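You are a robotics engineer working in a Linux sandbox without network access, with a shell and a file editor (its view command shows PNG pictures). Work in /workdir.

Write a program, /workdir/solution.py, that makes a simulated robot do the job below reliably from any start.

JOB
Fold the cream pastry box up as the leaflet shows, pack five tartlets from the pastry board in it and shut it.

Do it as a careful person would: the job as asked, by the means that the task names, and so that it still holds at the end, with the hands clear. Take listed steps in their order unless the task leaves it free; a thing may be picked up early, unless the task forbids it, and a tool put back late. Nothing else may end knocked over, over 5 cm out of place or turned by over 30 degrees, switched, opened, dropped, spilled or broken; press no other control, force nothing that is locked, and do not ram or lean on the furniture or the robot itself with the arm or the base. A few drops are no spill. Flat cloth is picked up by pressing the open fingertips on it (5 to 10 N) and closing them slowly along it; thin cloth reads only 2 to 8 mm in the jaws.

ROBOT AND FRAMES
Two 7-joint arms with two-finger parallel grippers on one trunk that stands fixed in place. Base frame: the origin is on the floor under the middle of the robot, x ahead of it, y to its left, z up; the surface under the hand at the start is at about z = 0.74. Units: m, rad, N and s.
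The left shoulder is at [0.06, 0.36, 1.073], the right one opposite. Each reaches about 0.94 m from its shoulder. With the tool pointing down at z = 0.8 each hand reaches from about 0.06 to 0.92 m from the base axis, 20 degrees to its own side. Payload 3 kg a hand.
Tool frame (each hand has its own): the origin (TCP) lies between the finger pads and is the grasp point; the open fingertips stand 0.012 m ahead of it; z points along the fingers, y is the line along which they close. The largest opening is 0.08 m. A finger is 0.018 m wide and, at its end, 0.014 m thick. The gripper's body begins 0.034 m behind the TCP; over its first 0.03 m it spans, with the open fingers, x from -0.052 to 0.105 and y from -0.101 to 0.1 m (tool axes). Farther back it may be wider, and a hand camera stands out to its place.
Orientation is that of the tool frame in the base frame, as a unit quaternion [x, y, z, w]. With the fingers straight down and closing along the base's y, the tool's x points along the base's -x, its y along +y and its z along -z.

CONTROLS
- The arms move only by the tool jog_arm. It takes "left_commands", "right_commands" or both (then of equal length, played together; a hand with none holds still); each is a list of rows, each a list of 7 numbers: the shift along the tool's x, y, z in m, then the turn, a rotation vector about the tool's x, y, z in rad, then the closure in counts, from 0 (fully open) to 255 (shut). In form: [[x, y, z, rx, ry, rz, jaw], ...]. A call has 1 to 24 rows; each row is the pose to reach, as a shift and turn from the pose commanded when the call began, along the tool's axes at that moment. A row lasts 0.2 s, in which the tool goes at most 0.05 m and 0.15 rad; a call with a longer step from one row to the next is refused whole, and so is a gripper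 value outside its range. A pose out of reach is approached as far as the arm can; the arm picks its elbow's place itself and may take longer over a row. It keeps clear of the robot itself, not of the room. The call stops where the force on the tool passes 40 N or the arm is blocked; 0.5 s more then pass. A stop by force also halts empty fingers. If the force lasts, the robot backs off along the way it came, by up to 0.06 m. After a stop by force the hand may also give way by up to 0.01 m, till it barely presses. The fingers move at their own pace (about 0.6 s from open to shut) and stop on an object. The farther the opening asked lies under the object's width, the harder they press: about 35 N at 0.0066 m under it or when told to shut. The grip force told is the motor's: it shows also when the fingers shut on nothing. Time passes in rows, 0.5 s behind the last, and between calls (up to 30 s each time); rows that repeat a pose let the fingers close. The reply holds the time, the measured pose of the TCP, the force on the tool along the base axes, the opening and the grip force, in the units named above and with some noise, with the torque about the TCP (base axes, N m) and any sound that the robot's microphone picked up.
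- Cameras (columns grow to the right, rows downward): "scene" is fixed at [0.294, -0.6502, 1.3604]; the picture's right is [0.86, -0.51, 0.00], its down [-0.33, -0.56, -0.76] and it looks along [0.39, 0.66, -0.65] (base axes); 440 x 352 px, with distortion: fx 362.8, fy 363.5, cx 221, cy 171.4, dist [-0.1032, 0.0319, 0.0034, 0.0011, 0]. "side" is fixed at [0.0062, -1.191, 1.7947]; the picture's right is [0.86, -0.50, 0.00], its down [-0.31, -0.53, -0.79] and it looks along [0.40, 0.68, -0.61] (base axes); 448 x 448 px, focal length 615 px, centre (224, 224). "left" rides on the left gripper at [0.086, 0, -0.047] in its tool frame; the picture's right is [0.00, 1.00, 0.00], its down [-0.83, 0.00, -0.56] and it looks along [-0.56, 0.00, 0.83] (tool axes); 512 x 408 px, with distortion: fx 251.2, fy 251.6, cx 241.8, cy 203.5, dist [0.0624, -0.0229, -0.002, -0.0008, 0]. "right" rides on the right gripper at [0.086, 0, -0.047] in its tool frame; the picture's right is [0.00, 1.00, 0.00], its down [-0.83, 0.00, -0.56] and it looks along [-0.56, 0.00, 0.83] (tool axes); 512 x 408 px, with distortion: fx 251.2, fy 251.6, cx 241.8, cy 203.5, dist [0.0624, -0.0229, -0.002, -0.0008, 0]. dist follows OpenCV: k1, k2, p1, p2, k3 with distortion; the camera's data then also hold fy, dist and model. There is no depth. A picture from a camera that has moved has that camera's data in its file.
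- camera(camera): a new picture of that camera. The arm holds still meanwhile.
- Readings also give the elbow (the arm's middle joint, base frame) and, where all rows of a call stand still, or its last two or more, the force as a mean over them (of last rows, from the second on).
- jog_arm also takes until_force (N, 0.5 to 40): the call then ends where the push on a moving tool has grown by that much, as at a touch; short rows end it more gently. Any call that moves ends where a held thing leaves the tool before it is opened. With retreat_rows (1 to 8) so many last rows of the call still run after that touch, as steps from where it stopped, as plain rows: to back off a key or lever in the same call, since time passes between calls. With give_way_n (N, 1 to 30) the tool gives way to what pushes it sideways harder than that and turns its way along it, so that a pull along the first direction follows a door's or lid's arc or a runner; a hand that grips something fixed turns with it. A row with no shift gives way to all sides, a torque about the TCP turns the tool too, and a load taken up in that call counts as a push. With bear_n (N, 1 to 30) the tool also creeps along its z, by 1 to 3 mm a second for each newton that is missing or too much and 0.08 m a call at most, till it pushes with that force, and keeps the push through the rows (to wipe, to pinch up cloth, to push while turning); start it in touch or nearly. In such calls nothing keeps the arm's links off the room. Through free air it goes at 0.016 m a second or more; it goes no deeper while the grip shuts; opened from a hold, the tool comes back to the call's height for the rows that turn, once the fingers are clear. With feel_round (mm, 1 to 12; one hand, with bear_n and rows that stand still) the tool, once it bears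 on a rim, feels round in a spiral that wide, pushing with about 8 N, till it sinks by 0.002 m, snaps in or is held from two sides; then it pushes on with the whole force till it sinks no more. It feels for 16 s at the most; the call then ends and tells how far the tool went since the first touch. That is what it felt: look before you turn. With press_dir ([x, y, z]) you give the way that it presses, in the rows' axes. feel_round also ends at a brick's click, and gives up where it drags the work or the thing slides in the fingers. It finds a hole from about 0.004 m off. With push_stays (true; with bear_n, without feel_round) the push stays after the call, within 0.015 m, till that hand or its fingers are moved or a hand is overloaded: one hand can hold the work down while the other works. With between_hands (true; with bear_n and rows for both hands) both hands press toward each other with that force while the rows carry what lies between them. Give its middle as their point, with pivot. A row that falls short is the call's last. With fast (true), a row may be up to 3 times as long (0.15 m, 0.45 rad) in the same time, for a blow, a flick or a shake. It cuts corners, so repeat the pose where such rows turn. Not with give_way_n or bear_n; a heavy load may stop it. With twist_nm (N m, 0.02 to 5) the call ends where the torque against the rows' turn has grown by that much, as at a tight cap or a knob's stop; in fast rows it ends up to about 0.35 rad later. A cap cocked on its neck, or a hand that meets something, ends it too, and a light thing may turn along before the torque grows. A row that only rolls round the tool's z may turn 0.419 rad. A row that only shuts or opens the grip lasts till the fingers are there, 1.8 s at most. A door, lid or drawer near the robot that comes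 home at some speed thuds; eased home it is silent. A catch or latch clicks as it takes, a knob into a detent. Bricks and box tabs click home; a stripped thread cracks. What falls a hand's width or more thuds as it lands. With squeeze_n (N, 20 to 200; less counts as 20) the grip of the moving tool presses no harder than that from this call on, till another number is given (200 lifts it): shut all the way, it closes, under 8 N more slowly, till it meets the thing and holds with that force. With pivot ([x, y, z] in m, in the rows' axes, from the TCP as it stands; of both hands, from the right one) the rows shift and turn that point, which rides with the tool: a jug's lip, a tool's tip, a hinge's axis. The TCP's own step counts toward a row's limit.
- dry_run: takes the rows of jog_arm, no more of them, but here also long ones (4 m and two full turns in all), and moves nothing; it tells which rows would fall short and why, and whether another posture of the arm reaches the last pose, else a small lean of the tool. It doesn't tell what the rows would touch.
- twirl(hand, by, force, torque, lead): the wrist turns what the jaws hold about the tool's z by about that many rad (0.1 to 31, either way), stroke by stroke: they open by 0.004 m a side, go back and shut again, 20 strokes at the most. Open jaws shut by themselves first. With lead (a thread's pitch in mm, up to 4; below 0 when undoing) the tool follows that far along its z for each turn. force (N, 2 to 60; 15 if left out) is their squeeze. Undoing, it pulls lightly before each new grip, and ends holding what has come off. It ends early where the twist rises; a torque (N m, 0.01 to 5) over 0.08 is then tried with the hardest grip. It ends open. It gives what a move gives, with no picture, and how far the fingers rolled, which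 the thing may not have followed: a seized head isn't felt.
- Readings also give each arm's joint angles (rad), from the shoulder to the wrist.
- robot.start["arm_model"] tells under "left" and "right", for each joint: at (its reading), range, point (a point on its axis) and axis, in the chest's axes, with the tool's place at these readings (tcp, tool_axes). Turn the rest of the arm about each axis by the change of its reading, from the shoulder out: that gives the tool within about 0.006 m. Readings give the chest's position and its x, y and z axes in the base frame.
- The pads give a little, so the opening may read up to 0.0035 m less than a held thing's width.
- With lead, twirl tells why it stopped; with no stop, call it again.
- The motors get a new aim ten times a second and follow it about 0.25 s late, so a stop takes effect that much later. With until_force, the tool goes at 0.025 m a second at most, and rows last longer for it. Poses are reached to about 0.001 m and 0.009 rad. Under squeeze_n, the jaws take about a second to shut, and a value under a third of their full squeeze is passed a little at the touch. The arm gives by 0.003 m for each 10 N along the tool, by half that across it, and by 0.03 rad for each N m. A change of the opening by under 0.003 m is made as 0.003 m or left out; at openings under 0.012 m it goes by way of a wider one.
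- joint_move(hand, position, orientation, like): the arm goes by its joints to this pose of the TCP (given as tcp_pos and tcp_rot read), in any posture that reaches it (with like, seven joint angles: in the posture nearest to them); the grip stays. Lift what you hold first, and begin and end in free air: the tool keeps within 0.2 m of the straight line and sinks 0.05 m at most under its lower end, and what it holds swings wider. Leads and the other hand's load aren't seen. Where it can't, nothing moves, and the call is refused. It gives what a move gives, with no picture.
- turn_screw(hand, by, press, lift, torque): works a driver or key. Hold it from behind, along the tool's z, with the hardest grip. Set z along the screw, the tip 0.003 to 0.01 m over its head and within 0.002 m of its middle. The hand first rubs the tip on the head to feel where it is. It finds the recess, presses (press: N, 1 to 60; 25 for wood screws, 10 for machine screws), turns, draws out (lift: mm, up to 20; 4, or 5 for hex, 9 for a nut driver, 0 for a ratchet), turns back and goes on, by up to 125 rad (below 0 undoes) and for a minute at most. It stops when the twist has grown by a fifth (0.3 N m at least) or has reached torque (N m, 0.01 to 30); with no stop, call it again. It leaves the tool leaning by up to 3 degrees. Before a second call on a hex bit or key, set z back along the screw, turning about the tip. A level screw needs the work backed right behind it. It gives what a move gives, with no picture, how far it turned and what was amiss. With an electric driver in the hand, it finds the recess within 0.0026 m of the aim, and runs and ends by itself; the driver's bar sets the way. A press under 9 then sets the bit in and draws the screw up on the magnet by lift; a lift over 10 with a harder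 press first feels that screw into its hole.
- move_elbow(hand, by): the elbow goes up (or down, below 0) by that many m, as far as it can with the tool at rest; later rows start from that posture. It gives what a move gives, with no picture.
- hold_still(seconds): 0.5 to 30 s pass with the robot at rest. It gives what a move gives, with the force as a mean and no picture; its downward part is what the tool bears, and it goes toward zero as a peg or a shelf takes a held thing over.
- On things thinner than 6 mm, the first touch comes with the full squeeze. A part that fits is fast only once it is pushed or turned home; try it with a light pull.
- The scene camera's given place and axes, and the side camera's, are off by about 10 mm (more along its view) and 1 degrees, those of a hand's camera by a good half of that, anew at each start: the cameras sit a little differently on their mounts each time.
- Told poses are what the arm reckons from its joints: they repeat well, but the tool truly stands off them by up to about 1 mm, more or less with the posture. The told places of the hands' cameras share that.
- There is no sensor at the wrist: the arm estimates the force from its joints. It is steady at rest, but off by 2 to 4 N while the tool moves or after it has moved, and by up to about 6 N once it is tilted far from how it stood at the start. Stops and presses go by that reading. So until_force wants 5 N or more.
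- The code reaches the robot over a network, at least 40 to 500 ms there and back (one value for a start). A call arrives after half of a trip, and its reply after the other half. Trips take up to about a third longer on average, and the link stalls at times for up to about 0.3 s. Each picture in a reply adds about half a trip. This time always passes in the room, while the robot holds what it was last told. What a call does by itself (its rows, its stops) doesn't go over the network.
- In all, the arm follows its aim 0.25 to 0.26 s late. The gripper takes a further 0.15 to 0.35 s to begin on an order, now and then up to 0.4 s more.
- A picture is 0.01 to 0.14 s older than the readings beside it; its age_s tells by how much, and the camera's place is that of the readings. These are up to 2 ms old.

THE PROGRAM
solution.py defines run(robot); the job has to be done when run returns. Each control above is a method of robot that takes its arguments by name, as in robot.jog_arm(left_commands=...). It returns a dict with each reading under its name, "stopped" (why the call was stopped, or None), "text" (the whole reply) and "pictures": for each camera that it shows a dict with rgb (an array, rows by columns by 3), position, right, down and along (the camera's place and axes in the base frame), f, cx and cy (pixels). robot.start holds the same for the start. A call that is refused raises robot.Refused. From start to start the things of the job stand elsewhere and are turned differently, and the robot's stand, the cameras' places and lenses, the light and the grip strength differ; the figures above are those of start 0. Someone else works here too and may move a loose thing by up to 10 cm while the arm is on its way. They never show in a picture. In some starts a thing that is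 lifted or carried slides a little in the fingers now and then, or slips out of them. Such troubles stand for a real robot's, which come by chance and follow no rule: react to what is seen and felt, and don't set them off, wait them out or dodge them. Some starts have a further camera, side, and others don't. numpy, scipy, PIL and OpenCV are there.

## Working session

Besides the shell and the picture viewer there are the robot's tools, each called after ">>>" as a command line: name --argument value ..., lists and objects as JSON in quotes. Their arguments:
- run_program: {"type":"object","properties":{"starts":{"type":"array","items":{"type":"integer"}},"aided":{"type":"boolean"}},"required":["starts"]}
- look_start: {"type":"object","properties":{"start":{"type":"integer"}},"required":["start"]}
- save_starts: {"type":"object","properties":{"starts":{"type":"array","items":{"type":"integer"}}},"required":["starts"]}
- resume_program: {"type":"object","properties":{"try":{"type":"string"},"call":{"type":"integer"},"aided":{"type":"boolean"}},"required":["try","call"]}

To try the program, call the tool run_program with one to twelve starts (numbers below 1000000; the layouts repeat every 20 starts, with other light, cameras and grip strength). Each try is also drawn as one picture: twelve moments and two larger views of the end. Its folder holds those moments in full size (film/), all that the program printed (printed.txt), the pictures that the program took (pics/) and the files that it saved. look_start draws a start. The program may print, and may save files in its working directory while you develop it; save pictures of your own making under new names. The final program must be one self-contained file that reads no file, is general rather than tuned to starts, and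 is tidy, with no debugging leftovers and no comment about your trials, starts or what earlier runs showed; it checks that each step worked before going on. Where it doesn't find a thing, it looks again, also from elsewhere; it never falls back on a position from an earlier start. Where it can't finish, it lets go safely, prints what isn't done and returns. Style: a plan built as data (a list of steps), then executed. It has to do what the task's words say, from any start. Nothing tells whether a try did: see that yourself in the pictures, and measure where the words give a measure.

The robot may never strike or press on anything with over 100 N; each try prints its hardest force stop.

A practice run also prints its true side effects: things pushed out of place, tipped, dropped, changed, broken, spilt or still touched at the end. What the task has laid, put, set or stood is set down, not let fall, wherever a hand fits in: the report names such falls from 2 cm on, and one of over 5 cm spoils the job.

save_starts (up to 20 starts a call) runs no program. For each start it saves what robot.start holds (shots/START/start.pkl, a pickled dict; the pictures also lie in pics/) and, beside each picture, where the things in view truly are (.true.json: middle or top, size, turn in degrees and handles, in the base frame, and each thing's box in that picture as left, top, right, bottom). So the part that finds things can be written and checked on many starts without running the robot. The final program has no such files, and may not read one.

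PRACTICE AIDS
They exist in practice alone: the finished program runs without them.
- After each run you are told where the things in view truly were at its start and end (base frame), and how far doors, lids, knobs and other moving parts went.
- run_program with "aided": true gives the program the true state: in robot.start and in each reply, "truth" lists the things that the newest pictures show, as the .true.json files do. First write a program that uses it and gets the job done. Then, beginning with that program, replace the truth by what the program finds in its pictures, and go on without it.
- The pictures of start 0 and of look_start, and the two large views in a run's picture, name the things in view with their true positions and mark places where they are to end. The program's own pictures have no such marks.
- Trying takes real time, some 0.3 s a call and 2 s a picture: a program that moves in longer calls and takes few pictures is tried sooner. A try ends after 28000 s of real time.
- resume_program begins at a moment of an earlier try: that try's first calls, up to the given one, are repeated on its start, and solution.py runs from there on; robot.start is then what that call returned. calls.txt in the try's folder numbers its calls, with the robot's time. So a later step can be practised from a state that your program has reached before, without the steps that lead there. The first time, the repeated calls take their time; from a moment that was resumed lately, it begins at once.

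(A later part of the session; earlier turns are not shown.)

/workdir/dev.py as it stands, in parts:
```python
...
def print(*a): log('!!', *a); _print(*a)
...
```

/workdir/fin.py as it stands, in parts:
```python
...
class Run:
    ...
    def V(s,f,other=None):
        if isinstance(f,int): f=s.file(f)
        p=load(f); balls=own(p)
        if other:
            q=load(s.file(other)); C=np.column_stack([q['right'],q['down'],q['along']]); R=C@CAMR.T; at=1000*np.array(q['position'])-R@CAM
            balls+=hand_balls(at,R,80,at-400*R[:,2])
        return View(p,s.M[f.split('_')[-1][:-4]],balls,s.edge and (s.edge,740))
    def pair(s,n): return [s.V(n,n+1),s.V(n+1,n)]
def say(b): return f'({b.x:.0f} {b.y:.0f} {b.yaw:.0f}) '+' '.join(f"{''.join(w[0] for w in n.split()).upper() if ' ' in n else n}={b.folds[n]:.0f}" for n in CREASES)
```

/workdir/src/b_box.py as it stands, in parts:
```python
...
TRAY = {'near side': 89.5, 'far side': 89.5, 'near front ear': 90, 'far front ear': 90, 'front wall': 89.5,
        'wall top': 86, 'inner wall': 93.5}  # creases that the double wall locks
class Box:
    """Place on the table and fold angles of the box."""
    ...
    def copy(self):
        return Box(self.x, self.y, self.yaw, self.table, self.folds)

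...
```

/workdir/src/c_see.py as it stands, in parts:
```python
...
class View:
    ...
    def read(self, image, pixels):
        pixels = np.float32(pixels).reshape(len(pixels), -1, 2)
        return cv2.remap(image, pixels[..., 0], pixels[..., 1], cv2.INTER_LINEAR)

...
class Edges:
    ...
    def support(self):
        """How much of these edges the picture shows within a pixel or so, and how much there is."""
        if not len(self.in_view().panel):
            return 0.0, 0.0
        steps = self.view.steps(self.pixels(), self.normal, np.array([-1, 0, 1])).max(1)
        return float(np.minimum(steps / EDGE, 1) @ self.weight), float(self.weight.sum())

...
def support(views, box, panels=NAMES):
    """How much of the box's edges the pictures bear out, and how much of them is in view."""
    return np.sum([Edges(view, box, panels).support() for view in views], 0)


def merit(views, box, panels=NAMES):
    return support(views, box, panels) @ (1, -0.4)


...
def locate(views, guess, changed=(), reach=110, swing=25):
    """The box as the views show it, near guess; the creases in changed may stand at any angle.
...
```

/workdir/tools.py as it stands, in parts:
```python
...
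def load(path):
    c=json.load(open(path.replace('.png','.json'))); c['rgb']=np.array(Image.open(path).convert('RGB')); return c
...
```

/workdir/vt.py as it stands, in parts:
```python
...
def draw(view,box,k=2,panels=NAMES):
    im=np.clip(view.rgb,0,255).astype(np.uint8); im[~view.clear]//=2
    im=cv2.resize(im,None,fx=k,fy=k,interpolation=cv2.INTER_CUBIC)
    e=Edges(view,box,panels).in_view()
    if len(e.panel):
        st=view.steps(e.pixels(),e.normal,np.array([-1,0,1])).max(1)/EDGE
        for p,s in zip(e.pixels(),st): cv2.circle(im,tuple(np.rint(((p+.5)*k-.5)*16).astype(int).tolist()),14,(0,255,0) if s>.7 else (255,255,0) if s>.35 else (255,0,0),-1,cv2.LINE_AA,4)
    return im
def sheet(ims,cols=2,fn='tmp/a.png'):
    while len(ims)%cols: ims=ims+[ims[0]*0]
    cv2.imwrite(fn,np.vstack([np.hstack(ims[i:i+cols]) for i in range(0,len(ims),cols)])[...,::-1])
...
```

>>> run_program --starts '[84,92,96,99,107,110,102,108]'

```text
start 84: the program ran to its end; ended at 1060 s after 552 calls; force stops 0; side effects: none; picture: runs/071_start84/film.png
truly, at the start (base frame, m): cream pastry box middle [0.68, -0.269, 0.741], turned 143.0 degrees; tartlet middle [0.587, 0.128, 0.761], turned 23.0 degrees; cream pastry box inside top [0.679, -0.27, 0.743], turned 143.0 degrees; tartlet middle [0.602, 0.039, 0.761], turned -52.0 degrees; tartlet middle [0.735, 0.142, 0.761], turned -2.0 degrees; tartlet middle [0.669, 0.091, 0.761], turned -27.0 degrees; tartlet middle [0.653, 0.18, 0.761], turned 48.0 degrees; pastry board middle [0.644, 0.122, 0.746], turned -52.0 degrees; cream pastry box right back ear middle [0.525, -0.273, 0.741], turned to 0.0 degrees (shut 90.0, open 0.0); cream pastry box right side middle [0.584, -0.196, 0.741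], turned to 0.0 degrees (shut 90.0, open 0.0); cream pastry box back wall middle [0.62, -0.347, 0.741], turned to -0.0 degrees (shut 90.0, open 0.0); cream pastry box right lid wing middle [0.474, -0.356, 0.741], turned to 0.0 degrees (shut 90.0, open 0.0); cream pastry box lid middle [0.563, -0.421, 0.741], turned to 0.0 degrees (shut 90.0, open 0.0); cream pastry box right front ear middle [0.645, -0.116, 0.741], turned to -0.0 degrees (shut 90.0, open 0.0); cream pastry box front wall middle [0.739, -0.191, 0.741], turned to -0.0 degrees (shut 90.0, open 0.0); cream pastry box left back ear middle [0.716, -0.42, 0.741], turned to 0.0 degrees (shut 90.0, open 0.0)
truly, at the end (base frame, m): cream pastry box middle [0.581, -0.107, 0.741], turned -176.0 degrees; tartlet middle [0.542, -0.152, 0.752], turned -39.0 degrees; cream pastry box inside top [0.581, -0.108, 0.743], turned -176.0 degrees; tartlet middle [0.626, -0.145, 0.752], turned -21.0 degrees; tartlet middle [0.536, -0.079, 0.752], turned -107.0 degrees; tartlet middle [0.62, -0.073, 0.752], turned -89.0 degrees; tartlet middle [0.582, -0.109, 0.752], turned 19.0 degrees; pastry board middle [0.644, 0.122, 0.746], turned -52.0 degrees; cream pastry box wall top middle [0.576, -0.036, 0.789], turned to 91.4 degrees (shut 90.0, open 0.0); cream pastry box back wall middle [0.587, -0.182, 0.766], turned to 87.4 degrees (shut 90.0, open 0.0); cream pastry box left back ear middle [0.656, -0.172, 0.766], turned to 89.4 degrees (shut 90.0, open 0.0); cream pastry box front wall middle [0.576, -0.032, 0.766], turned to 89.4 degrees (shut 90.0, open 0.0); cream pastry box left front ear middle [0.643, -0.031, 0.766], turned to 89.6 degrees (shut 90.0, open 0.0); cream pastry box right back ear middle [0.517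, -0.182, 0.766], turned to 89.4 degrees (shut 90.0, open 0.0); cream pastry box inner wall middle [0.577, -0.039, 0.766], turned to 87.7 degrees (shut 90.0, open 0.0); cream pastry box lid flap middle [0.577, -0.044, 0.768], turned to 86.3 degrees (shut 90.0, open 0.0)
truly, parts that move: cream pastry box right back ear turns from 90 (shut) to 0 (open) degrees: 0 at the start, -0.2 to 155.6 on the way, 89.4 at the end; cream pastry box right side turns from 90 (shut) to 0 (open) degrees: 0 at the start, -1.5 to 134.3 on the way, 89.8 at the end; cream pastry box back wall turns from 90 (shut) to 0 (open) degrees: -0 at the start, -0.7 to 90.5 on the way, 87.4 at the end; cream pastry box right lid wing turns from 90 (shut) to 0 (open) degrees: 0 at the start, 0 to 150.3 on the way, 87.8 at the end; cream pastry box lid turns from 90 (shut) to 0 (open) degrees: 0 at the start, -0.2 to 93.4 on the way, 93.4 at the end; cream pastry box right front ear turns from 90 (shut) to 0 (open) degrees: -0 at the start, -0.3 to 155.4 on the way, 89.6 at the end; cream pastry box front wall turns from 90 (shut) to 0 (open) degrees: -0 at the start, -0 to 91.1 on the way, 89.4 at the end; cream pastry box left back ear turns from 90 (shut) to 0 (open) degrees: 0 at the start, -2.9 to 154.9 on the way, 89.4 at the end
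pack tartlet 3: the tartlet is not in the fingers
pack tartlet 4: the tartlet is not in the fingers
pack tartlet 4: the tartlet is not in the fingers
pack tartlet 4: the tartlet is not in the fingers
Done: the box is folded, packed and shut.

start 92: the program ran to its end; ended at 798 s after 419 calls; force stops 1, the hardest at 40 N; side effects: none; picture: runs/071_start92/film.png
truly, at the start (base frame, m): cream pastry box middle [0.698, -0.251, 0.741], turned -173.0 degrees; tartlet middle [0.824, 0.092, 0.761], turned 23.0 degrees; cream pastry box inside top [0.698, -0.253, 0.743], turned -173.0 degrees; tartlet middle [0.745, 0.136, 0.761], turned 98.0 degrees; tartlet middle [0.822, 0.008, 0.761], turned -2.0 degrees; tartlet middle [0.826, 0.176, 0.761], turned 48.0 degrees; tartlet middle [0.743, 0.052, 0.761], turned 73.0 degrees; cream pastry box right side middle [0.578, -0.266, 0.741], turned to 0.0 degrees (shut 90.0, open 0.0); cream pastry box right front ear middle [0.565, -0.167, 0.741], turned to -0.0 degrees (shut 90.0, open 0.0); cream pastry box front wall middle [0.685, -0.153, 0.741], turned to -0.0 degrees (shut 90.0, open 0.0); cream pastry box right back ear middle [0.591, -0.363, 0.741], turned to 0.0 degrees (shut 90.0, open 0.0); cream pastry box wall top middle [0.682, -0.126, 0.741], turned to -0.0 degrees (shut 90.0, open 0.0); cream pastry box back wall middle [0.71, -0.348, 0.741], turned to -0.0 degrees (shut 90.0, open 0.0); cream pastry box inner wall middle [0.678, -0.1, 0.741], turned to 0.0 degrees (shut 90.0, open 0.0); cream pastry box left side middle [0.817, -0.236, 0.741], turned to 0.0 degrees (shut 90.0, open 0.0); cream pastry box right lid wing middle [0.613, -0.458, 0.741], turned to 0.0 degrees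 (shut 90.0, open 0.0)
truly, at the end (base frame, m): cream pastry box middle [0.619, -0.12, 0.741], turned 180.0 degrees; tartlet middle [0.578, -0.16, 0.752], turned 26.0 degrees; cream pastry box inside top [0.619, -0.121, 0.743], turned 180.0 degrees; tartlet middle [0.662, -0.161, 0.752], turned 7.0 degrees; tartlet middle [0.575, -0.087, 0.752], turned 2.0 degrees; tartlet middle [0.659, -0.088, 0.752], turned -48.0 degrees; tartlet middle [0.62, -0.122, 0.752], turned 23.0 degrees; cream pastry box back wall middle [0.619, -0.195, 0.766], turned to 87.4 degrees (shut 90.0, open 0.0); cream pastry box left back ear middle [0.688, -0.191, 0.765], turned to 89.4 degrees (shut 90.0, open 0.0); cream pastry box right back ear middle [0.55, -0.191, 0.765], turned to 89.5 degrees (shut 90.0, open 0.0); pastry board middle [0.785, 0.095, 0.746], turned -2.0 degrees; cream pastry box wall top middle [0.619, -0.049, 0.789], turned to 93.8 degrees (shut 90.0, open 0.0); cream pastry box front wall middle [0.619, -0.045, 0.766], turned to 89.4 degrees (shut 90.0, open 0.0); cream pastry box inner wall middle [0.619, -0.052, 0.765], turned to 85.3 degrees (shut 90.0, open 0.0); cream pastry box right front ear middle [0.552, -0.049, 0.765], turned to 89.6 degrees (shut 90.0, open 0.0); cream pastry box lid flap middle [0.619, -0.057, 0.768], turned to 86.2 degrees (shut 90.0, open 0.0)
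truly, parts that move: cream pastry box right side turns from 90 (shut) to 0 (open) degrees: 0 at the start, -0.8 to 136.1 on the way, 90.7 at the end; cream pastry box right front ear turns from 90 (shut) to 0 (open) degrees: -0 at the start, -2.2 to 151.9 on the way, 89.6 at the end; cream pastry box front wall turns from 90 (shut) to 0 (open) degrees: -0 at the start, -0 to 91.3 on the way, 89.4 at the end; cream pastry box right back ear turns from 90 (shut) to 0 (open) degrees: 0 at the start, -2.3 to 156.9 on the way, 89.5 at the end; cream pastry box wall top turns from 90 (shut) to 0 (open) degrees: -0 at the start, -0 to 97.7 on the way, 93.8 at the end; cream pastry box back wall turns from 90 (shut) to 0 (open) degrees: -0 at the start, -0.7 to 90.5 on the way, 87.4 at the end; cream pastry box inner wall turns from 90 (shut) to 0 (open) degrees: 0 at the start, 0 to 104.6 on the way, 85.3 at the end; cream pastry box left side turns from 90 (shut) to 0 (open) degrees: 0 at the start, 0 to 135.8 on the way, 90 at the end
fold the flap in: stopped in row 11 (left hand): the force on the tool passed its limit at 40 N (the readings are from after the stop); the commanded pose is now the measured one
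Done: the box is folded, packed and shut.

start 96: the program ran to its end; ended at 915 s after 402 calls; force stops 0; side effects: none; picture: runs/071_start96/film.png
truly, at the start (base frame, m): cream pastry box middle [0.557, -0.168, 0.741], turned 165.0 degrees; tartlet middle [0.731, 0.139, 0.761], turned -36.0 degrees; cream pastry box inside top [0.557, -0.17, 0.743], turned 165.0 degrees; tartlet middle [0.563, 0.127, 0.761], turned -86.0 degrees; tartlet middle [0.647, 0.133, 0.761], turned -61.0 degrees; tartlet middle [0.599, 0.21, 0.761], turned -11.0 degrees; tartlet middle [0.683, 0.216, 0.761], turned 14.0 degrees; cream pastry box back wall middle [0.531, -0.263, 0.741], turned to -0.0 degrees (shut 90.0, open 0.0); cream pastry box right back ear middle [0.415, -0.231, 0.741], turned to 0.0 degrees (shut 90.0, open 0.0); cream pastry box right side middle [0.441, -0.136, 0.741], turned to 0.0 degrees (shut 90.0, open 0.0); cream pastry box lid middle [0.506, -0.353, 0.741], turned to -0.0 degrees (shut 90.0, open 0.0); pastry board middle [0.644, 0.173, 0.746], turned -86.0 degrees; cream pastry box right lid wing middle [0.399, -0.326, 0.741], turned to 0.0 degrees (shut 90.0, open 0.0); cream pastry box left back ear middle [0.647, -0.294, 0.741], turned to 0.0 degrees (shut 90.0, open 0.0); cream pastry box left side middle [0.673, -0.2, 0.741], turned to 0.0 degrees (shut 90.0, open 0.0); cream pastry box front wall middle [0.583, -0.073, 0.741], turned to -0.0 degrees (shut 90.0, open 0.0)
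truly, at the end (base frame, m): cream pastry box middle [0.581, -0.071, 0.741], turned -178.0 degrees; tartlet middle [0.541, -0.113, 0.752], turned -149.0 degrees; cream pastry box inside top [0.581, -0.073, 0.743], turned -178.0 degrees; tartlet middle [0.625, -0.11, 0.752], turned -83.0 degrees; tartlet middle [0.539, -0.042, 0.752], turned -127.0 degrees; tartlet middle [0.623, -0.038, 0.752], turned -60.0 degrees; tartlet middle [0.582, -0.075, 0.752], turned -15.0 degrees; pastry board middle [0.644, 0.173, 0.746], turned -86.0 degrees; cream pastry box wall top middle [0.579, 0.0, 0.789], turned to 93.9 degrees (shut 90.0, open 0.0); cream pastry box front wall middle [0.579, 0.003, 0.766], turned to 89.4 degrees (shut 90.0, open 0.0); cream pastry box left front ear middle [0.647, 0.001, 0.766], turned to 89.6 degrees (shut 90.0, open 0.0); cream pastry box inner wall middle [0.579, -0.004, 0.765], turned to 85.2 degrees (shut 90.0, open 0.0); cream pastry box lid flap middle [0.579, -0.009, 0.767], turned to 86.0 degrees (shut 90.0, open 0.0); cream pastry box right front ear middle [0.512, -0.003, 0.766], turned to 89.6 degrees (shut 90.0, open 0.0); cream pastry box back wall middle [0.584, -0.147, 0.766], turned to 87.4 degrees (shut 90.0, open 0.0); cream pastry box left back ear middle [0.653, -0.14, 0.766], turned to 89.4 degrees (shut 90.0, open 0.0)
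truly, parts that move: cream pastry box back wall turns from 90 (shut) to 0 (open) degrees: -0 at the start, -0.7 to 90.5 on the way, 87.4 at the end; cream pastry box right back ear turns from 90 (shut) to 0 (open) degrees: 0 at the start, -2.4 to 158.2 on the way, 89.4 at the end; cream pastry box right side turns from 90 (shut) to 0 (open) degrees: 0 at the start, 0 to 136.2 on the way, 89.9 at the end; cream pastry box lid turns from 90 (shut) to 0 (open) degrees: -0 at the start, -0.2 to 93.6 on the way, 93.6 at the end; cream pastry box right lid wing turns from 90 (shut) to 0 (open) degrees: 0 at the start, 0 to 153.7 on the way, 89.8 at the end; cream pastry box left back ear turns from 90 (shut) to 0 (open) degrees: 0 at the start, -1.4 to 153.7 on the way, 89.4 at the end; cream pastry box left side turns from 90 (shut) to 0 (open) degrees: 0 at the start, 0 to 135.4 on the way, 89.8 at the end; cream pastry box front wall turns from 90 (shut) to 0 (open) degrees: -0 at the start, -0 to 91.3 on the way, 89.4 at the end
Done: the box is folded, packed and shut.

start 99: the program ran to its end; ended at 1029 s after 447 calls; force stops 1, the hardest at 40 N; side effects: none; picture: runs/071_start99/film.png
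truly, at the start (base frame, m): cream pastry box middle [0.678, -0.194, 0.741], turned 171.0 degrees; tartlet middle [0.69, 0.181, 0.761], turned 51.0 degrees; cream pastry box inside top [0.677, -0.196, 0.743], turned 171.0 degrees; tartlet middle [0.815, 0.263, 0.761], turned 26.0 degrees; tartlet middle [0.724, 0.257, 0.761], turned 76.0 degrees; tartlet middle [0.781, 0.187, 0.761], turned 1.0 degrees; tartlet middle [0.747, 0.11, 0.761], turned -24.0 degrees; pastry board middle [0.744, 0.203, 0.746], turned -24.0 degrees; cream pastry box right back ear middle [0.543, -0.271, 0.741], turned to 0.0 degrees (shut 90.0, open 0.0); cream pastry box back wall middle [0.662, -0.291, 0.741], turned to -0.0 degrees (shut 90.0, open 0.0); cream pastry box right side middle [0.559, -0.174, 0.741], turned to 0.0 degrees (shut 90.0, open 0.0); cream pastry box right lid wing middle [0.537, -0.368, 0.741], turned to 0.0 degrees (shut 90.0, open 0.0); cream pastry box lid middle [0.646, -0.383, 0.741], turned to 0.0 degrees (shut 90.0, open 0.0); cream pastry box right front ear middle [0.575, -0.076, 0.741], turned to -0.0 degrees (shut 90.0, open 0.0); cream pastry box front wall middle [0.694, -0.097, 0.741], turned to -0.0 degrees (shut 90.0, open 0.0); cream pastry box left back ear middle [0.781, -0.31, 0.741], turned to 0.0 degrees (shut 90.0, open 0.0)
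truly, at the end (base frame, m): cream pastry box middle [0.621, -0.075, 0.741], turned -179.0 degrees; tartlet middle [0.58, -0.115, 0.752], turned 9.0 degrees; cream pastry box inside top [0.621, -0.077, 0.743], turned -179.0 degrees; tartlet middle [0.664, -0.115, 0.752], turned -4.0 degrees; tartlet middle [0.578, -0.046, 0.752], turned -62.0 degrees; tartlet middle [0.663, -0.045, 0.752], turned -44.0 degrees; tartlet middle [0.623, -0.08, 0.752], turned 35.0 degrees; pastry board middle [0.744, 0.203, 0.746], turned -24.0 degrees; cream pastry box wall top middle [0.62, -0.004, 0.789], turned to 90.9 degrees (shut 90.0, open 0.0); cream pastry box front wall middle [0.62, -0.001, 0.766], turned to 89.4 degrees (shut 90.0, open 0.0); cream pastry box inner wall middle [0.62, -0.008, 0.766], turned to 88.3 degrees (shut 90.0, open 0.0); cream pastry box right front ear middle [0.553, -0.005, 0.765], turned to 89.6 degrees (shut 90.0, open 0.0); cream pastry box lid flap middle [0.62, -0.012, 0.768], turned to 86.3 degrees (shut 90.0, open 0.0); cream pastry box left front ear middle [0.688, -0.003, 0.766], turned to 89.6 degrees (shut 90.0, open 0.0); cream pastry box back wall middle [0.622, -0.15, 0.766], turned to 87.4 degrees (shut 90.0, open 0.0); cream pastry box right back ear middle [0.553, -0.147, 0.765], turned to 89.5 degrees (shut 90.0, open 0.0)
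truly, parts that move: cream pastry box right back ear turns from 90 (shut) to 0 (open) degrees: 0 at the start, -0.7 to 156 on the way, 89.5 at the end; cream pastry box back wall turns from 90 (shut) to 0 (open) degrees: -0 at the start, -0.7 to 90.5 on the way, 87.4 at the end; cream pastry box right side turns from 90 (shut) to 0 (open) degrees: 0 at the start, -0.7 to 134.8 on the way, 90.9 at the end; cream pastry box right lid wing turns from 90 (shut) to 0 (open) degrees: 0 at the start, 0 to 152.6 on the way, 89.4 at the end; cream pastry box lid turns from 90 (shut) to 0 (open) degrees: 0 at the start, -0.2 to 93.3 on the way, 93.3 at the end; cream pastry box right front ear turns from 90 (shut) to 0 (open) degrees: -0 at the start, -0.7 to 152.3 on the way, 89.6 at the end; cream pastry box front wall turns from 90 (shut) to 0 (open) degrees: -0 at the start, -0 to 91.2 on the way, 89.4 at the end; cream pastry box left back ear turns from 90 (shut) to 0 (open) degrees: 0 at the start, -2 to 156.4 on the way, 89.4 at the end
fold the flap in: stopped in row 10 (left hand): the force on the tool passed its limit at 40 N (the readings are from after the stop); the commanded pose is now the measured one
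pack tartlet 3: the tartlet is not in the fingers
Done: the box is folded, packed and shut.

start 107: the program ran to its end; ended at 851 s after 426 calls; force stops 0; side effects: none; picture: runs/071_start107/film.png
truly, at the start (base frame, m): cream pastry box middle [0.692, -0.195, 0.741], turned 140.0 degrees; tartlet middle [0.629, 0.059, 0.761], turned -74.0 degrees; cream pastry box inside top [0.691, -0.196, 0.743], turned 140.0 degrees; tartlet middle [0.57, 0.196, 0.761], turned -49.0 degrees; tartlet middle [0.559, 0.107, 0.761], turned -99.0 degrees; tartlet middle [0.49, 0.154, 0.761], turned -124.0 degrees; tartlet middle [0.639, 0.149, 0.761], turned -24.0 degrees; cream pastry box back wall middle [0.629, -0.27, 0.741], turned to -0.0 degrees (shut 90.0, open 0.0); cream pastry box right side middle [0.599, -0.118, 0.741], turned to 0.0 degrees (shut 90.0, open 0.0); cream pastry box right back ear middle [0.537, -0.193, 0.741], turned to 0.0 degrees (shut 90.0, open 0.0); cream pastry box lid middle [0.569, -0.342, 0.741], turned to 0.0 degrees (shut 90.0, open 0.0); cream pastry box front wall middle [0.755, -0.119, 0.741], turned to -0.0 degrees (shut 90.0, open 0.0); pastry board middle [0.582, 0.14, 0.746], turned -124.0 degrees; cream pastry box left side middle [0.784, -0.272, 0.741], turned to 0.0 degrees (shut 90.0, open 0.0); cream pastry box left back ear middle [0.722, -0.347, 0.741], turned to 0.0 degrees (shut 90.0, open 0.0); cream pastry box right lid wing middle [0.483, -0.274, 0.741], turned to 0.0 degrees (shut 90.0, open 0.0)
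truly, at the end (base frame, m): cream pastry box middle [0.583, -0.077, 0.741], turned -178.0 degrees; tartlet middle [0.542, -0.121, 0.752], turned 173.0 degrees; cream pastry box inside top [0.584, -0.079, 0.743], turned -178.0 degrees; tartlet middle [0.627, -0.118, 0.752], turned -121.0 degrees; tartlet middle [0.539, -0.05, 0.752], turned -160.0 degrees; tartlet middle [0.624, -0.046, 0.752], turned -92.0 degrees; tartlet middle [0.583, -0.082, 0.752], turned -45.0 degrees; pastry board middle [0.582, 0.14, 0.746], turned -124.0 degrees; cream pastry box wall top middle [0.581, -0.006, 0.789], turned to 94.8 degrees (shut 90.0, open 0.0); cream pastry box front wall middle [0.581, -0.003, 0.766], turned to 89.4 degrees (shut 90.0, open 0.0); cream pastry box left front ear middle [0.649, -0.005, 0.766], turned to 89.6 degrees (shut 90.0, open 0.0); cream pastry box inner wall middle [0.581, -0.01, 0.765], turned to 84.3 degrees (shut 90.0, open 0.0); cream pastry box lid flap middle [0.582, -0.015, 0.768], turned to 86.2 degrees (shut 90.0, open 0.0); cream pastry box right front ear middle [0.514, -0.009, 0.766], turned to 89.6 degrees (shut 90.0, open 0.0); cream pastry box back wall middle [0.586, -0.153, 0.766], turned to 87.4 degrees (shut 90.0, open 0.0); cream pastry box left back ear middle [0.655, -0.146, 0.766], turned to 89.4 degrees (shut 90.0, open 0.0)
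truly, parts that move: cream pastry box back wall turns from 90 (shut) to 0 (open) degrees: -0 at the start, -0.8 to 90.5 on the way, 87.4 at the end; cream pastry box right side turns from 90 (shut) to 0 (open) degrees: 0 at the start, 0 to 135.7 on the way, 89.8 at the end; cream pastry box right back ear turns from 90 (shut) to 0 (open) degrees: 0 at the start, -1.8 to 153.8 on the way, 89.4 at the end; cream pastry box lid turns from 90 (shut) to 0 (open) degrees: 0 at the start, -0.3 to 93.5 on the way, 93.5 at the end; cream pastry box front wall turns from 90 (shut) to 0 (open) degrees: -0 at the start, -0 to 91.3 on the way, 89.4 at the end; cream pastry box left side turns from 90 (shut) to 0 (open) degrees: 0 at the start, 0 to 135.6 on the way, 89.8 at the end; cream pastry box left back ear turns from 90 (shut) to 0 (open) degrees: 0 at the start, -1.7 to 156.2 on the way, 89.4 at the end; cream pastry box right lid wing turns from 90 (shut) to 0 (open) degrees: 0 at the start, 0 to 155.9 on the way, 90.7 at the end
Done: the box is folded, packed and shut.

start 110: the program ran to its end; ended at 847 s after 410 calls; force stops 0; side effects: none; picture: runs/071_start110/film.png
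truly, at the start (base frame, m): cream pastry box middle [0.695, -0.199, 0.741], turned 164.0 degrees; tartlet middle [0.703, 0.296, 0.761], turned 176.0 degrees; cream pastry box inside top [0.694, -0.2, 0.743], turned 164.0 degrees; tartlet middle [0.773, 0.165, 0.761], turned -84.0 degrees; tartlet middle [0.78, 0.248, 0.761], turned -109.0 degrees; tartlet middle [0.697, 0.213, 0.761], turned -159.0 degrees; tartlet middle [0.69, 0.129, 0.761], turned -134.0 degrees; cream pastry box right side middle [0.579, -0.165, 0.741], turned to 0.0 degrees (shut 90.0, open 0.0); cream pastry box right back ear middle [0.552, -0.259, 0.741], turned to 0.0 degrees (shut 90.0, open 0.0); pastry board middle [0.736, 0.21, 0.746], turned 176.0 degrees; cream pastry box right front ear middle [0.607, -0.069, 0.741], turned to -0.0 degrees (shut 90.0, open 0.0); cream pastry box right lid wing middle [0.535, -0.354, 0.741], turned to 0.0 degrees (shut 90.0, open 0.0); cream pastry box back wall middle [0.667, -0.293, 0.741], turned to -0.0 degrees (shut 90.0, open 0.0); cream pastry box front wall middle [0.723, -0.104, 0.741], turned to -0.0 degrees (shut 90.0, open 0.0); cream pastry box lid middle [0.641, -0.382, 0.741], turned to 0.0 degrees (shut 90.0, open 0.0); cream pastry box wall top middle [0.73, -0.078, 0.741], turned to -0.0 degrees (shut 90.0, open 0.0)
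truly, at the end (base frame, m): cream pastry box middle [0.619, -0.088, 0.741], turned 177.0 degrees; tartlet middle [0.576, -0.126, 0.752], turned 118.0 degrees; cream pastry box inside top [0.619, -0.09, 0.743], turned 177.0 degrees; tartlet middle [0.66, -0.13, 0.752], turned 150.0 degrees; tartlet middle [0.579, -0.056, 0.752], turned 153.0 degrees; tartlet middle [0.664, -0.06, 0.752], turned -164.0 degrees; tartlet middle [0.622, -0.092, 0.752], turned -72.0 degrees; pastry board middle [0.736, 0.21, 0.746], turned 176.0 degrees; cream pastry box wall top middle [0.623, -0.017, 0.789], turned to 93.9 degrees (shut 90.0, open 0.0); cream pastry box front wall middle [0.623, -0.014, 0.766], turned to 89.4 degrees (shut 90.0, open 0.0); cream pastry box right front ear middle [0.556, -0.014, 0.765], turned to 89.6 degrees (shut 90.0, open 0.0); cream pastry box inner wall middle [0.623, -0.021, 0.765], turned to 85.3 degrees (shut 90.0, open 0.0); cream pastry box lid flap middle [0.622, -0.025, 0.768], turned to 86.3 degrees (shut 90.0, open 0.0); cream pastry box left front ear middle [0.69, -0.02, 0.765], turned to 89.6 degrees (shut 90.0, open 0.0); cream pastry box back wall middle [0.616, -0.163, 0.766], turned to 87.4 degrees (shut 90.0, open 0.0); cream pastry box left back ear middle [0.685, -0.162, 0.765], turned to 89.4 degrees (shut 90.0, open 0.0)
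truly, parts that move: cream pastry box right side turns from 90 (shut) to 0 (open) degrees: 0 at the start, -1.3 to 136.4 on the way, 90.5 at the end; cream pastry box right back ear turns from 90 (shut) to 0 (open) degrees: 0 at the start, -2.8 to 154.4 on the way, 89.4 at the end; cream pastry box right front ear turns from 90 (shut) to 0 (open) degrees: -0 at the start, -2.6 to 150.6 on the way, 89.6 at the end; cream pastry box right lid wing turns from 90 (shut) to 0 (open) degrees: 0 at the start, 0 to 152.9 on the way, 89.2 at the end; cream pastry box back wall turns from 90 (shut) to 0 (open) degrees: -0 at the start, -0.8 to 90.5 on the way, 87.4 at the end; cream pastry box front wall turns from 90 (shut) to 0 (open) degrees: -0 at the start, -0 to 91.1 on the way, 89.4 at the end; cream pastry box lid turns from 90 (shut) to 0 (open) degrees: 0 at the start, -0.2 to 93.3 on the way, 93.3 at the end; cream pastry box wall top turns from 90 (shut) to 0 (open) degrees: -0 at the start, -0 to 98.3 on the way, 93.9 at the end
Done: the box is folded, packed and shut.

start 102: the program ran to its end; ended at 995 s after 437 calls; force stops 1, the hardest at 40 N; side effects: none; picture: runs/071_start102/film.png
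truly, at the start (base frame, m): cream pastry box middle [0.658, -0.16, 0.741], turned -180.0 degrees; tartlet middle [0.653, 0.28, 0.761], turned -178.0 degrees; cream pastry box inside top [0.659, -0.161, 0.743], turned -180.0 degrees; tartlet middle [0.686, 0.357, 0.761], turned 157.0 degrees; tartlet middle [0.743, 0.287, 0.761], turned -128.0 degrees; tartlet middle [0.62, 0.203, 0.761], turned -153.0 degrees; tartlet middle [0.71, 0.21, 0.761], turned -103.0 degrees; cream pastry box right side middle [0.538, -0.161, 0.741], turned to 0.0 degrees (shut 90.0, open 0.0); cream pastry box right back ear middle [0.539, -0.258, 0.741], turned to 0.0 degrees (shut 90.0, open 0.0); cream pastry box right front ear middle [0.537, -0.061, 0.741], turned to -0.0 degrees (shut 90.0, open 0.0); cream pastry box back wall middle [0.659, -0.258, 0.741], turned to -0.0 degrees (shut 90.0, open 0.0); cream pastry box front wall middle [0.658, -0.061, 0.741], turned to -0.0 degrees (shut 90.0, open 0.0); cream pastry box wall top middle [0.658, -0.034, 0.741], turned to -0.0 degrees (shut 90.0, open 0.0); cream pastry box right lid wing middle [0.55, -0.355, 0.741], turned to 0.0 degrees (shut 90.0, open 0.0); cream pastry box inner wall middle [0.657, -0.007, 0.741], turned to -0.0 degrees (shut 90.0, open 0.0); cream pastry box lid middle [0.66, -0.351, 0.741], turned to 0.0 degrees (shut 90.0, open 0.0)
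truly, at the end (base frame, m): cream pastry box middle [0.585, -0.071, 0.741], turned 179.0 degrees; tartlet middle [0.542, -0.111, 0.752], turned 159.0 degrees; cream pastry box inside top [0.585, -0.072, 0.743], turned 179.0 degrees; tartlet middle [0.628, -0.113, 0.752], turned 130.0 degrees; tartlet middle [0.544, -0.041, 0.752], turned 66.0 degrees; tartlet middle [0.628, -0.042, 0.752], turned -151.0 degrees; tartlet middle [0.587, -0.075, 0.752], turned -124.0 degrees; pastry board middle [0.69, 0.264, 0.746], turned 157.0 degrees; cream pastry box wall top middle [0.586, 0.0, 0.789], turned to 93.7 degrees (shut 90.0, open 0.0); cream pastry box front wall middle [0.586, 0.004, 0.766], turned to 89.4 degrees (shut 90.0, open 0.0); cream pastry box inner wall middle [0.586, -0.003, 0.765], turned to 85.5 degrees (shut 90.0, open 0.0); cream pastry box lid flap middle [0.586, -0.008, 0.766], turned to 85.7 degrees (shut 90.0, open 0.0); cream pastry box left front ear middle [0.653, -0.001, 0.766], turned to 89.6 degrees (shut 90.0, open 0.0); cream pastry box right front ear middle [0.519, 0.001, 0.766], turned to 89.6 degrees (shut 90.0, open 0.0); cream pastry box back wall middle [0.583, -0.146, 0.766], turned to 87.5 degrees (shut 90.0, open 0.0); cream pastry box left back ear middle [0.653, -0.143, 0.766], turned to 89.4 degrees (shut 90.0, open 0.0)
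truly, parts that move: cream pastry box right side turns from 90 (shut) to 0 (open) degrees: 0 at the start, -1 to 136 on the way, 90 at the end; cream pastry box right back ear turns from 90 (shut) to 0 (open) degrees: 0 at the start, -2.2 to 154.2 on the way, 89.4 at the end; cream pastry box right front ear turns from 90 (shut) to 0 (open) degrees: -0 at the start, -2.1 to 152.8 on the way, 89.6 at the end; cream pastry box back wall turns from 90 (shut) to 0 (open) degrees: -0 at the start, -0.6 to 90.5 on the way, 87.5 at the end; cream pastry box front wall turns from 90 (shut) to 0 (open) degrees: -0 at the start, -0 to 91 on the way, 89.4 at the end; cream pastry box wall top turns from 90 (shut) to 0 (open) degrees: -0 at the start, -0 to 98.1 on the way, 93.7 at the end; cream pastry box right lid wing turns from 90 (shut) to 0 (open) degrees: 0 at the start, 0 to 159.7 on the way, 94.5 at the end; cream pastry box inner wall turns from 90 (shut) to 0 (open) degrees: -0 at the start, -0 to 107.7 on the way, 85.5 at the end
raise the near side: stopped in row 4 (left hand): the force on the tool passed its limit at 40 N (the readings are from after the stop); the commanded pose is now the measured one
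fold the near wing in: the near wing rests at 112 degrees
shut the lid: the box has moved
Done: the box is folded, packed and shut.

start 108: the program ran to its end; ended at 934 s after 412 calls; force stops 0; side effects: none; picture: runs/071_start108/film.png
truly, at the start (base frame, m): cream pastry box middle [0.635, -0.189, 0.741], turned -125.0 degrees; tartlet middle [0.569, 0.285, 0.761], turned 159.0 degrees; cream pastry box inside top [0.636, -0.19, 0.743], turned -125.0 degrees; tartlet middle [0.714, 0.249, 0.761], turned -176.0 degrees; tartlet middle [0.728, 0.339, 0.761], turned 109.0 degrees; tartlet middle [0.635, 0.222, 0.761], turned -151.0 degrees; tartlet middle [0.649, 0.312, 0.761], turned 134.0 degrees; cream pastry box inner wall middle [0.51, -0.102, 0.741], turned to 0.0 degrees (shut 90.0, open 0.0); cream pastry box wall top middle [0.532, -0.117, 0.741], turned to -0.0 degrees (shut 90.0, open 0.0); cream pastry box front wall middle [0.554, -0.133, 0.741], turned to -0.0 degrees (shut 90.0, open 0.0); cream pastry box left front ear middle [0.622, -0.033, 0.741], turned to -0.0 degrees (shut 90.0, open 0.0); pastry board middle [0.662, 0.274, 0.746], turned 109.0 degrees; cream pastry box right front ear middle [0.484, -0.231, 0.741], turned to -0.0 degrees (shut 90.0, open 0.0); cream pastry box left side middle [0.704, -0.09, 0.741], turned to 0.0 degrees (shut 90.0, open 0.0); cream pastry box right side middle [0.566, -0.288, 0.741], turned to 0.0 degrees (shut 90.0, open 0.0); cream pastry box back wall middle [0.715, -0.245, 0.741], turned to -0.0 degrees (shut 90.0, open 0.0)
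truly, at the end (base frame, m): cream pastry box middle [0.583, -0.084, 0.741], turned -180.0 degrees; cream pastry box inside top [0.583, -0.086, 0.743], turned -180.0 degrees; tartlet middle [0.626, -0.126, 0.752], turned 49.0 degrees; tartlet middle [0.54, -0.053, 0.752], turned 132.0 degrees; tartlet middle [0.625, -0.053, 0.752], turned 103.0 degrees; tartlet middle [0.584, -0.087, 0.752], turned 111.0 degrees; pastry board middle [0.662, 0.274, 0.746], turned 109.0 degrees; cream pastry box wall top middle [0.583, -0.013, 0.789], turned to 93.8 degrees (shut 90.0, open 0.0); cream pastry box front wall middle [0.583, -0.01, 0.766], turned to 89.4 degrees (shut 90.0, open 0.0); cream pastry box inner wall middle [0.583, -0.017, 0.765], turned to 85.3 degrees (shut 90.0, open 0.0); cream pastry box left front ear middle [0.65, -0.013, 0.766], turned to 89.6 degrees (shut 90.0, open 0.0); cream pastry box lid flap middle [0.583, -0.022, 0.767], turned to 85.9 degrees (shut 90.0, open 0.0); cream pastry box right front ear middle [0.516, -0.013, 0.766], turned to 89.6 degrees (shut 90.0, open 0.0); cream pastry box back wall middle [0.583, -0.159, 0.766], turned to 87.4 degrees (shut 90.0, open 0.0); cream pastry box left back ear middle [0.653, -0.155, 0.766], turned to 89.4 degrees (shut 90.0, open 0.0); cream pastry box right back ear middle [0.514, -0.155, 0.765], turned to 89.4 degrees (shut 90.0, open 0.0)
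truly, parts that move: cream pastry box inner wall turns from 90 (shut) to 0 (open) degrees: 0 at the start, 0 to 109.4 on the way, 85.3 at the end; cream pastry box wall top turns from 90 (shut) to 0 (open) degrees: -0 at the start, -0 to 97.8 on the way, 93.8 at the end; cream pastry box front wall turns from 90 (shut) to 0 (open) degrees: -0 at the start, -0 to 91.1 on the way, 89.4 at the end; cream pastry box left front ear turns from 90 (shut) to 0 (open) degrees: -0 at the start, -1.2 to 154.2 on the way, 89.6 at the end; cream pastry box right front ear turns from 90 (shut) to 0 (open) degrees: -0 at the start, -1.4 to 152.4 on the way, 89.6 at the end; cream pastry box left side turns from 90 (shut) to 0 (open) degrees: 0 at the start, 0 to 135.2 on the way, 89.8 at the end; cream pastry box right side turns from 90 (shut) to 0 (open) degrees: 0 at the start, -1.4 to 135.4 on the way, 90 at the end; cream pastry box back wall turns from 90 (shut) to 0 (open) degrees: -0 at the start, -0.6 to 90.6 on the way, 87.4 at the end
Done: the box is folded, packed and shut.
```

```bash
cd /workdir; grep -H "passed its limit" runs/05[7-9]*/printed.txt runs/06[01589]*/printed.txt runs/07*/printed.txt | sed 's/runs\///;s/\/printed.txt//;s/: the force on the tool passed its limit at//;s/(the readings.*//'; for r in 108 102; do ls runs/071_start$r/pics | grep png | sort -n | sed 's/.png//g;s/_left/l/;s/_right/r/' | tail -52 | tr '\n' ' '; echo; done
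```

```text
058_start42:raise the near side: stopped in row 3 (left hand) 40 N 
058_start49:raise the front wall and roll the inner wall over: stopped in row 3 (left hand) 41 N 
058_start49:raise the front wall and roll the inner wall over: stopped in row 3 (left hand) 41 N 
058_start49:raise the front wall and roll the inner wall over: stopped in row 2 (left hand) 45 N 
058_start56:raise the far side: stopped in row 2 (left hand) 40 N 
058_start68:lay the blank square: stopped in row 9 (right hand) 40 N 
061_start60:pack tartlet 4: stopped in row 3 (left hand) 40 N 
061_start60:pack tartlet 4: stopped in row 3 (left hand) 40 N 
061_start60:pack tartlet 4: stopped in row 3 (left hand) 40 N 
061_start60:pack tartlet 4: stopped in row 2 (left hand) 55 N 
061_start60:pack tartlet 4: stopped in row 3 (left hand) 40 N 
061_start63:fold the near front ear in: stopped in row 9 (right hand) 94 N 
061_start67:set the blank in its place: stopped in row 3 (right hand) 40 N 
061_start67:raise the far side: stopped in row 8 (left hand) 40 N 
065_start60:raise the far side: stopped in row 8 (left hand) 40 N 
065_start77:fold the flap in: stopped in row 11 (left hand) 40 N 
065_start78:raise the far side: stopped in row 8 (left hand) 40 N 
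068_start85:raise the far side: stopped in row 8 (left hand) 40 N 
068_start85:raise the far side: stopped in row 8 (left hand) 40 N 
068_start87:fold the flap in: stopped in row 12 (left hand) 40 N 
071_start102:raise the near side: stopped in row 4 (left hand) 40 N 
071_start92:fold the flap in: stopped in row 11 (left hand) 40 N 
071_start99:fold the flap in: stopped in row 10 (left hand) 40 N 
185l 186r 189l 202l 203r 206l 219l 220r 231l 265l 266r 273l 274r 281l 282r 299l 300r 310l 311r 321l 322r 331l 332r 334l 337l 339l 341l 348r 352l 355l 357l 359l 367r 371l 373l 376l 378l 386r 390l 392l 394l 396l 405r 409l 411l 413l 415l 424r 428l 443l 464l 465r 
259l 260r 267l 268r 276l 277r 293l 294r 304l 305r 315l 316r 318l 319r 329l 330r 340l 341r 343l 345l 347l 349l 351l 353l 362r 366l 368l 370l 372l 381r 385l 387l 389l 391l 399r 403l 405l 407l 409l 417r 422l 424l 426l 428l 436r 440l 455l 461l 462r 470l 492l 493r 
```

```bash
cd /workdir && cat > v27.py <<'E'
exec(open('fin.py').read())
def raw(run,n): return load(glob.glob(f'runs/{run}/pics/{n:03d}_*.png')[0])['rgb']
ims=[raw('071_start108',n) for n in (428,464,465)]
R=Run('071_start102'); g=Box(583,-80,180,740); g.folds.update(TRAY); g.folds.update({'near back ear':90,'far back ear':90,'back wall':6,'lid':6,'near wing':94,'far wing':90})
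for n in (315,318,329):
    vs=R.pair(n); b=locate(vs,g,['near wing']); print(n,say(b),merit(vs,b).round())
    c=b.copy(); out=[]
    for a in range(78,118,3): c.folds['near wing']=a; out.append(int(merit(vs,c,['near wing'])))
    print('   ',out)
    if n==315: ims+=[draw(v,b,k=1) for v in vs]
g.folds['flap']=52; g=locate([R.V(440)],g); print(say(g)); g.folds.update({'back wall':88,'lid':65})
v=R.V(455); b=locate([v],g); print(say(b),support([v],b)); ims.append(draw(v,b,k=1))
vs=R.pair(461); b=locate(vs,b,['back wall','lid','flap']); print(say(b)); ims+=[draw(v,b,k=1) for v in vs]
ims.append(raw('071_start102',470))
sheet(ims,3)
E
python3 v27.py
```

```text
315 (586 -83 180) NS=90 FS=90 NFE=90 FFE=90 NBE=90 FBE=90 FW=90 WT=86 IW=94 BW=5 lid=5 flap=0 NW=92 FW=91 261.0
    [-10, 1, 13, 13, 15, 8, -8, -9, -8, -1, 0, 9, 12, 4]
318 (586 -83 180) NS=90 FS=90 NFE=90 FFE=90 NBE=90 FBE=90 FW=90 WT=86 IW=94 BW=5 lid=5 flap=0 NW=87 FW=91 268.0
    [-11, 0, 12, 13, 11, 8, -5, -12, -9, -2, -2, 3, 10, 7]
329 (586 -83 180) NS=90 FS=90 NFE=90 FFE=90 NBE=90 FBE=90 FW=90 WT=86 IW=94 BW=6 lid=6 flap=0 NW=96 FW=91 254.0
    [-13, -13, -1, 7, 9, 3, 8, 4, -8, -2, -1, 3, 11, 4]
(588 -80 180) NS=90 FS=90 NFE=90 FFE=90 NBE=91 FBE=91 FW=90 WT=86 IW=94 BW=6 lid=6 flap=52 NW=96 FW=90
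(583 -81 179) NS=90 FS=90 NFE=90 FFE=90 NBE=91 FBE=91 FW=90 WT=86 IW=94 BW=88 lid=65 flap=49 NW=96 FW=87 [132.36 206.83]
(588 -75 179) NS=90 FS=90 NFE=90 FFE=90 NBE=91 FBE=91 FW=90 WT=86 IW=94 BW=43 lid=41 flap=48 NW=96 FW=90
```

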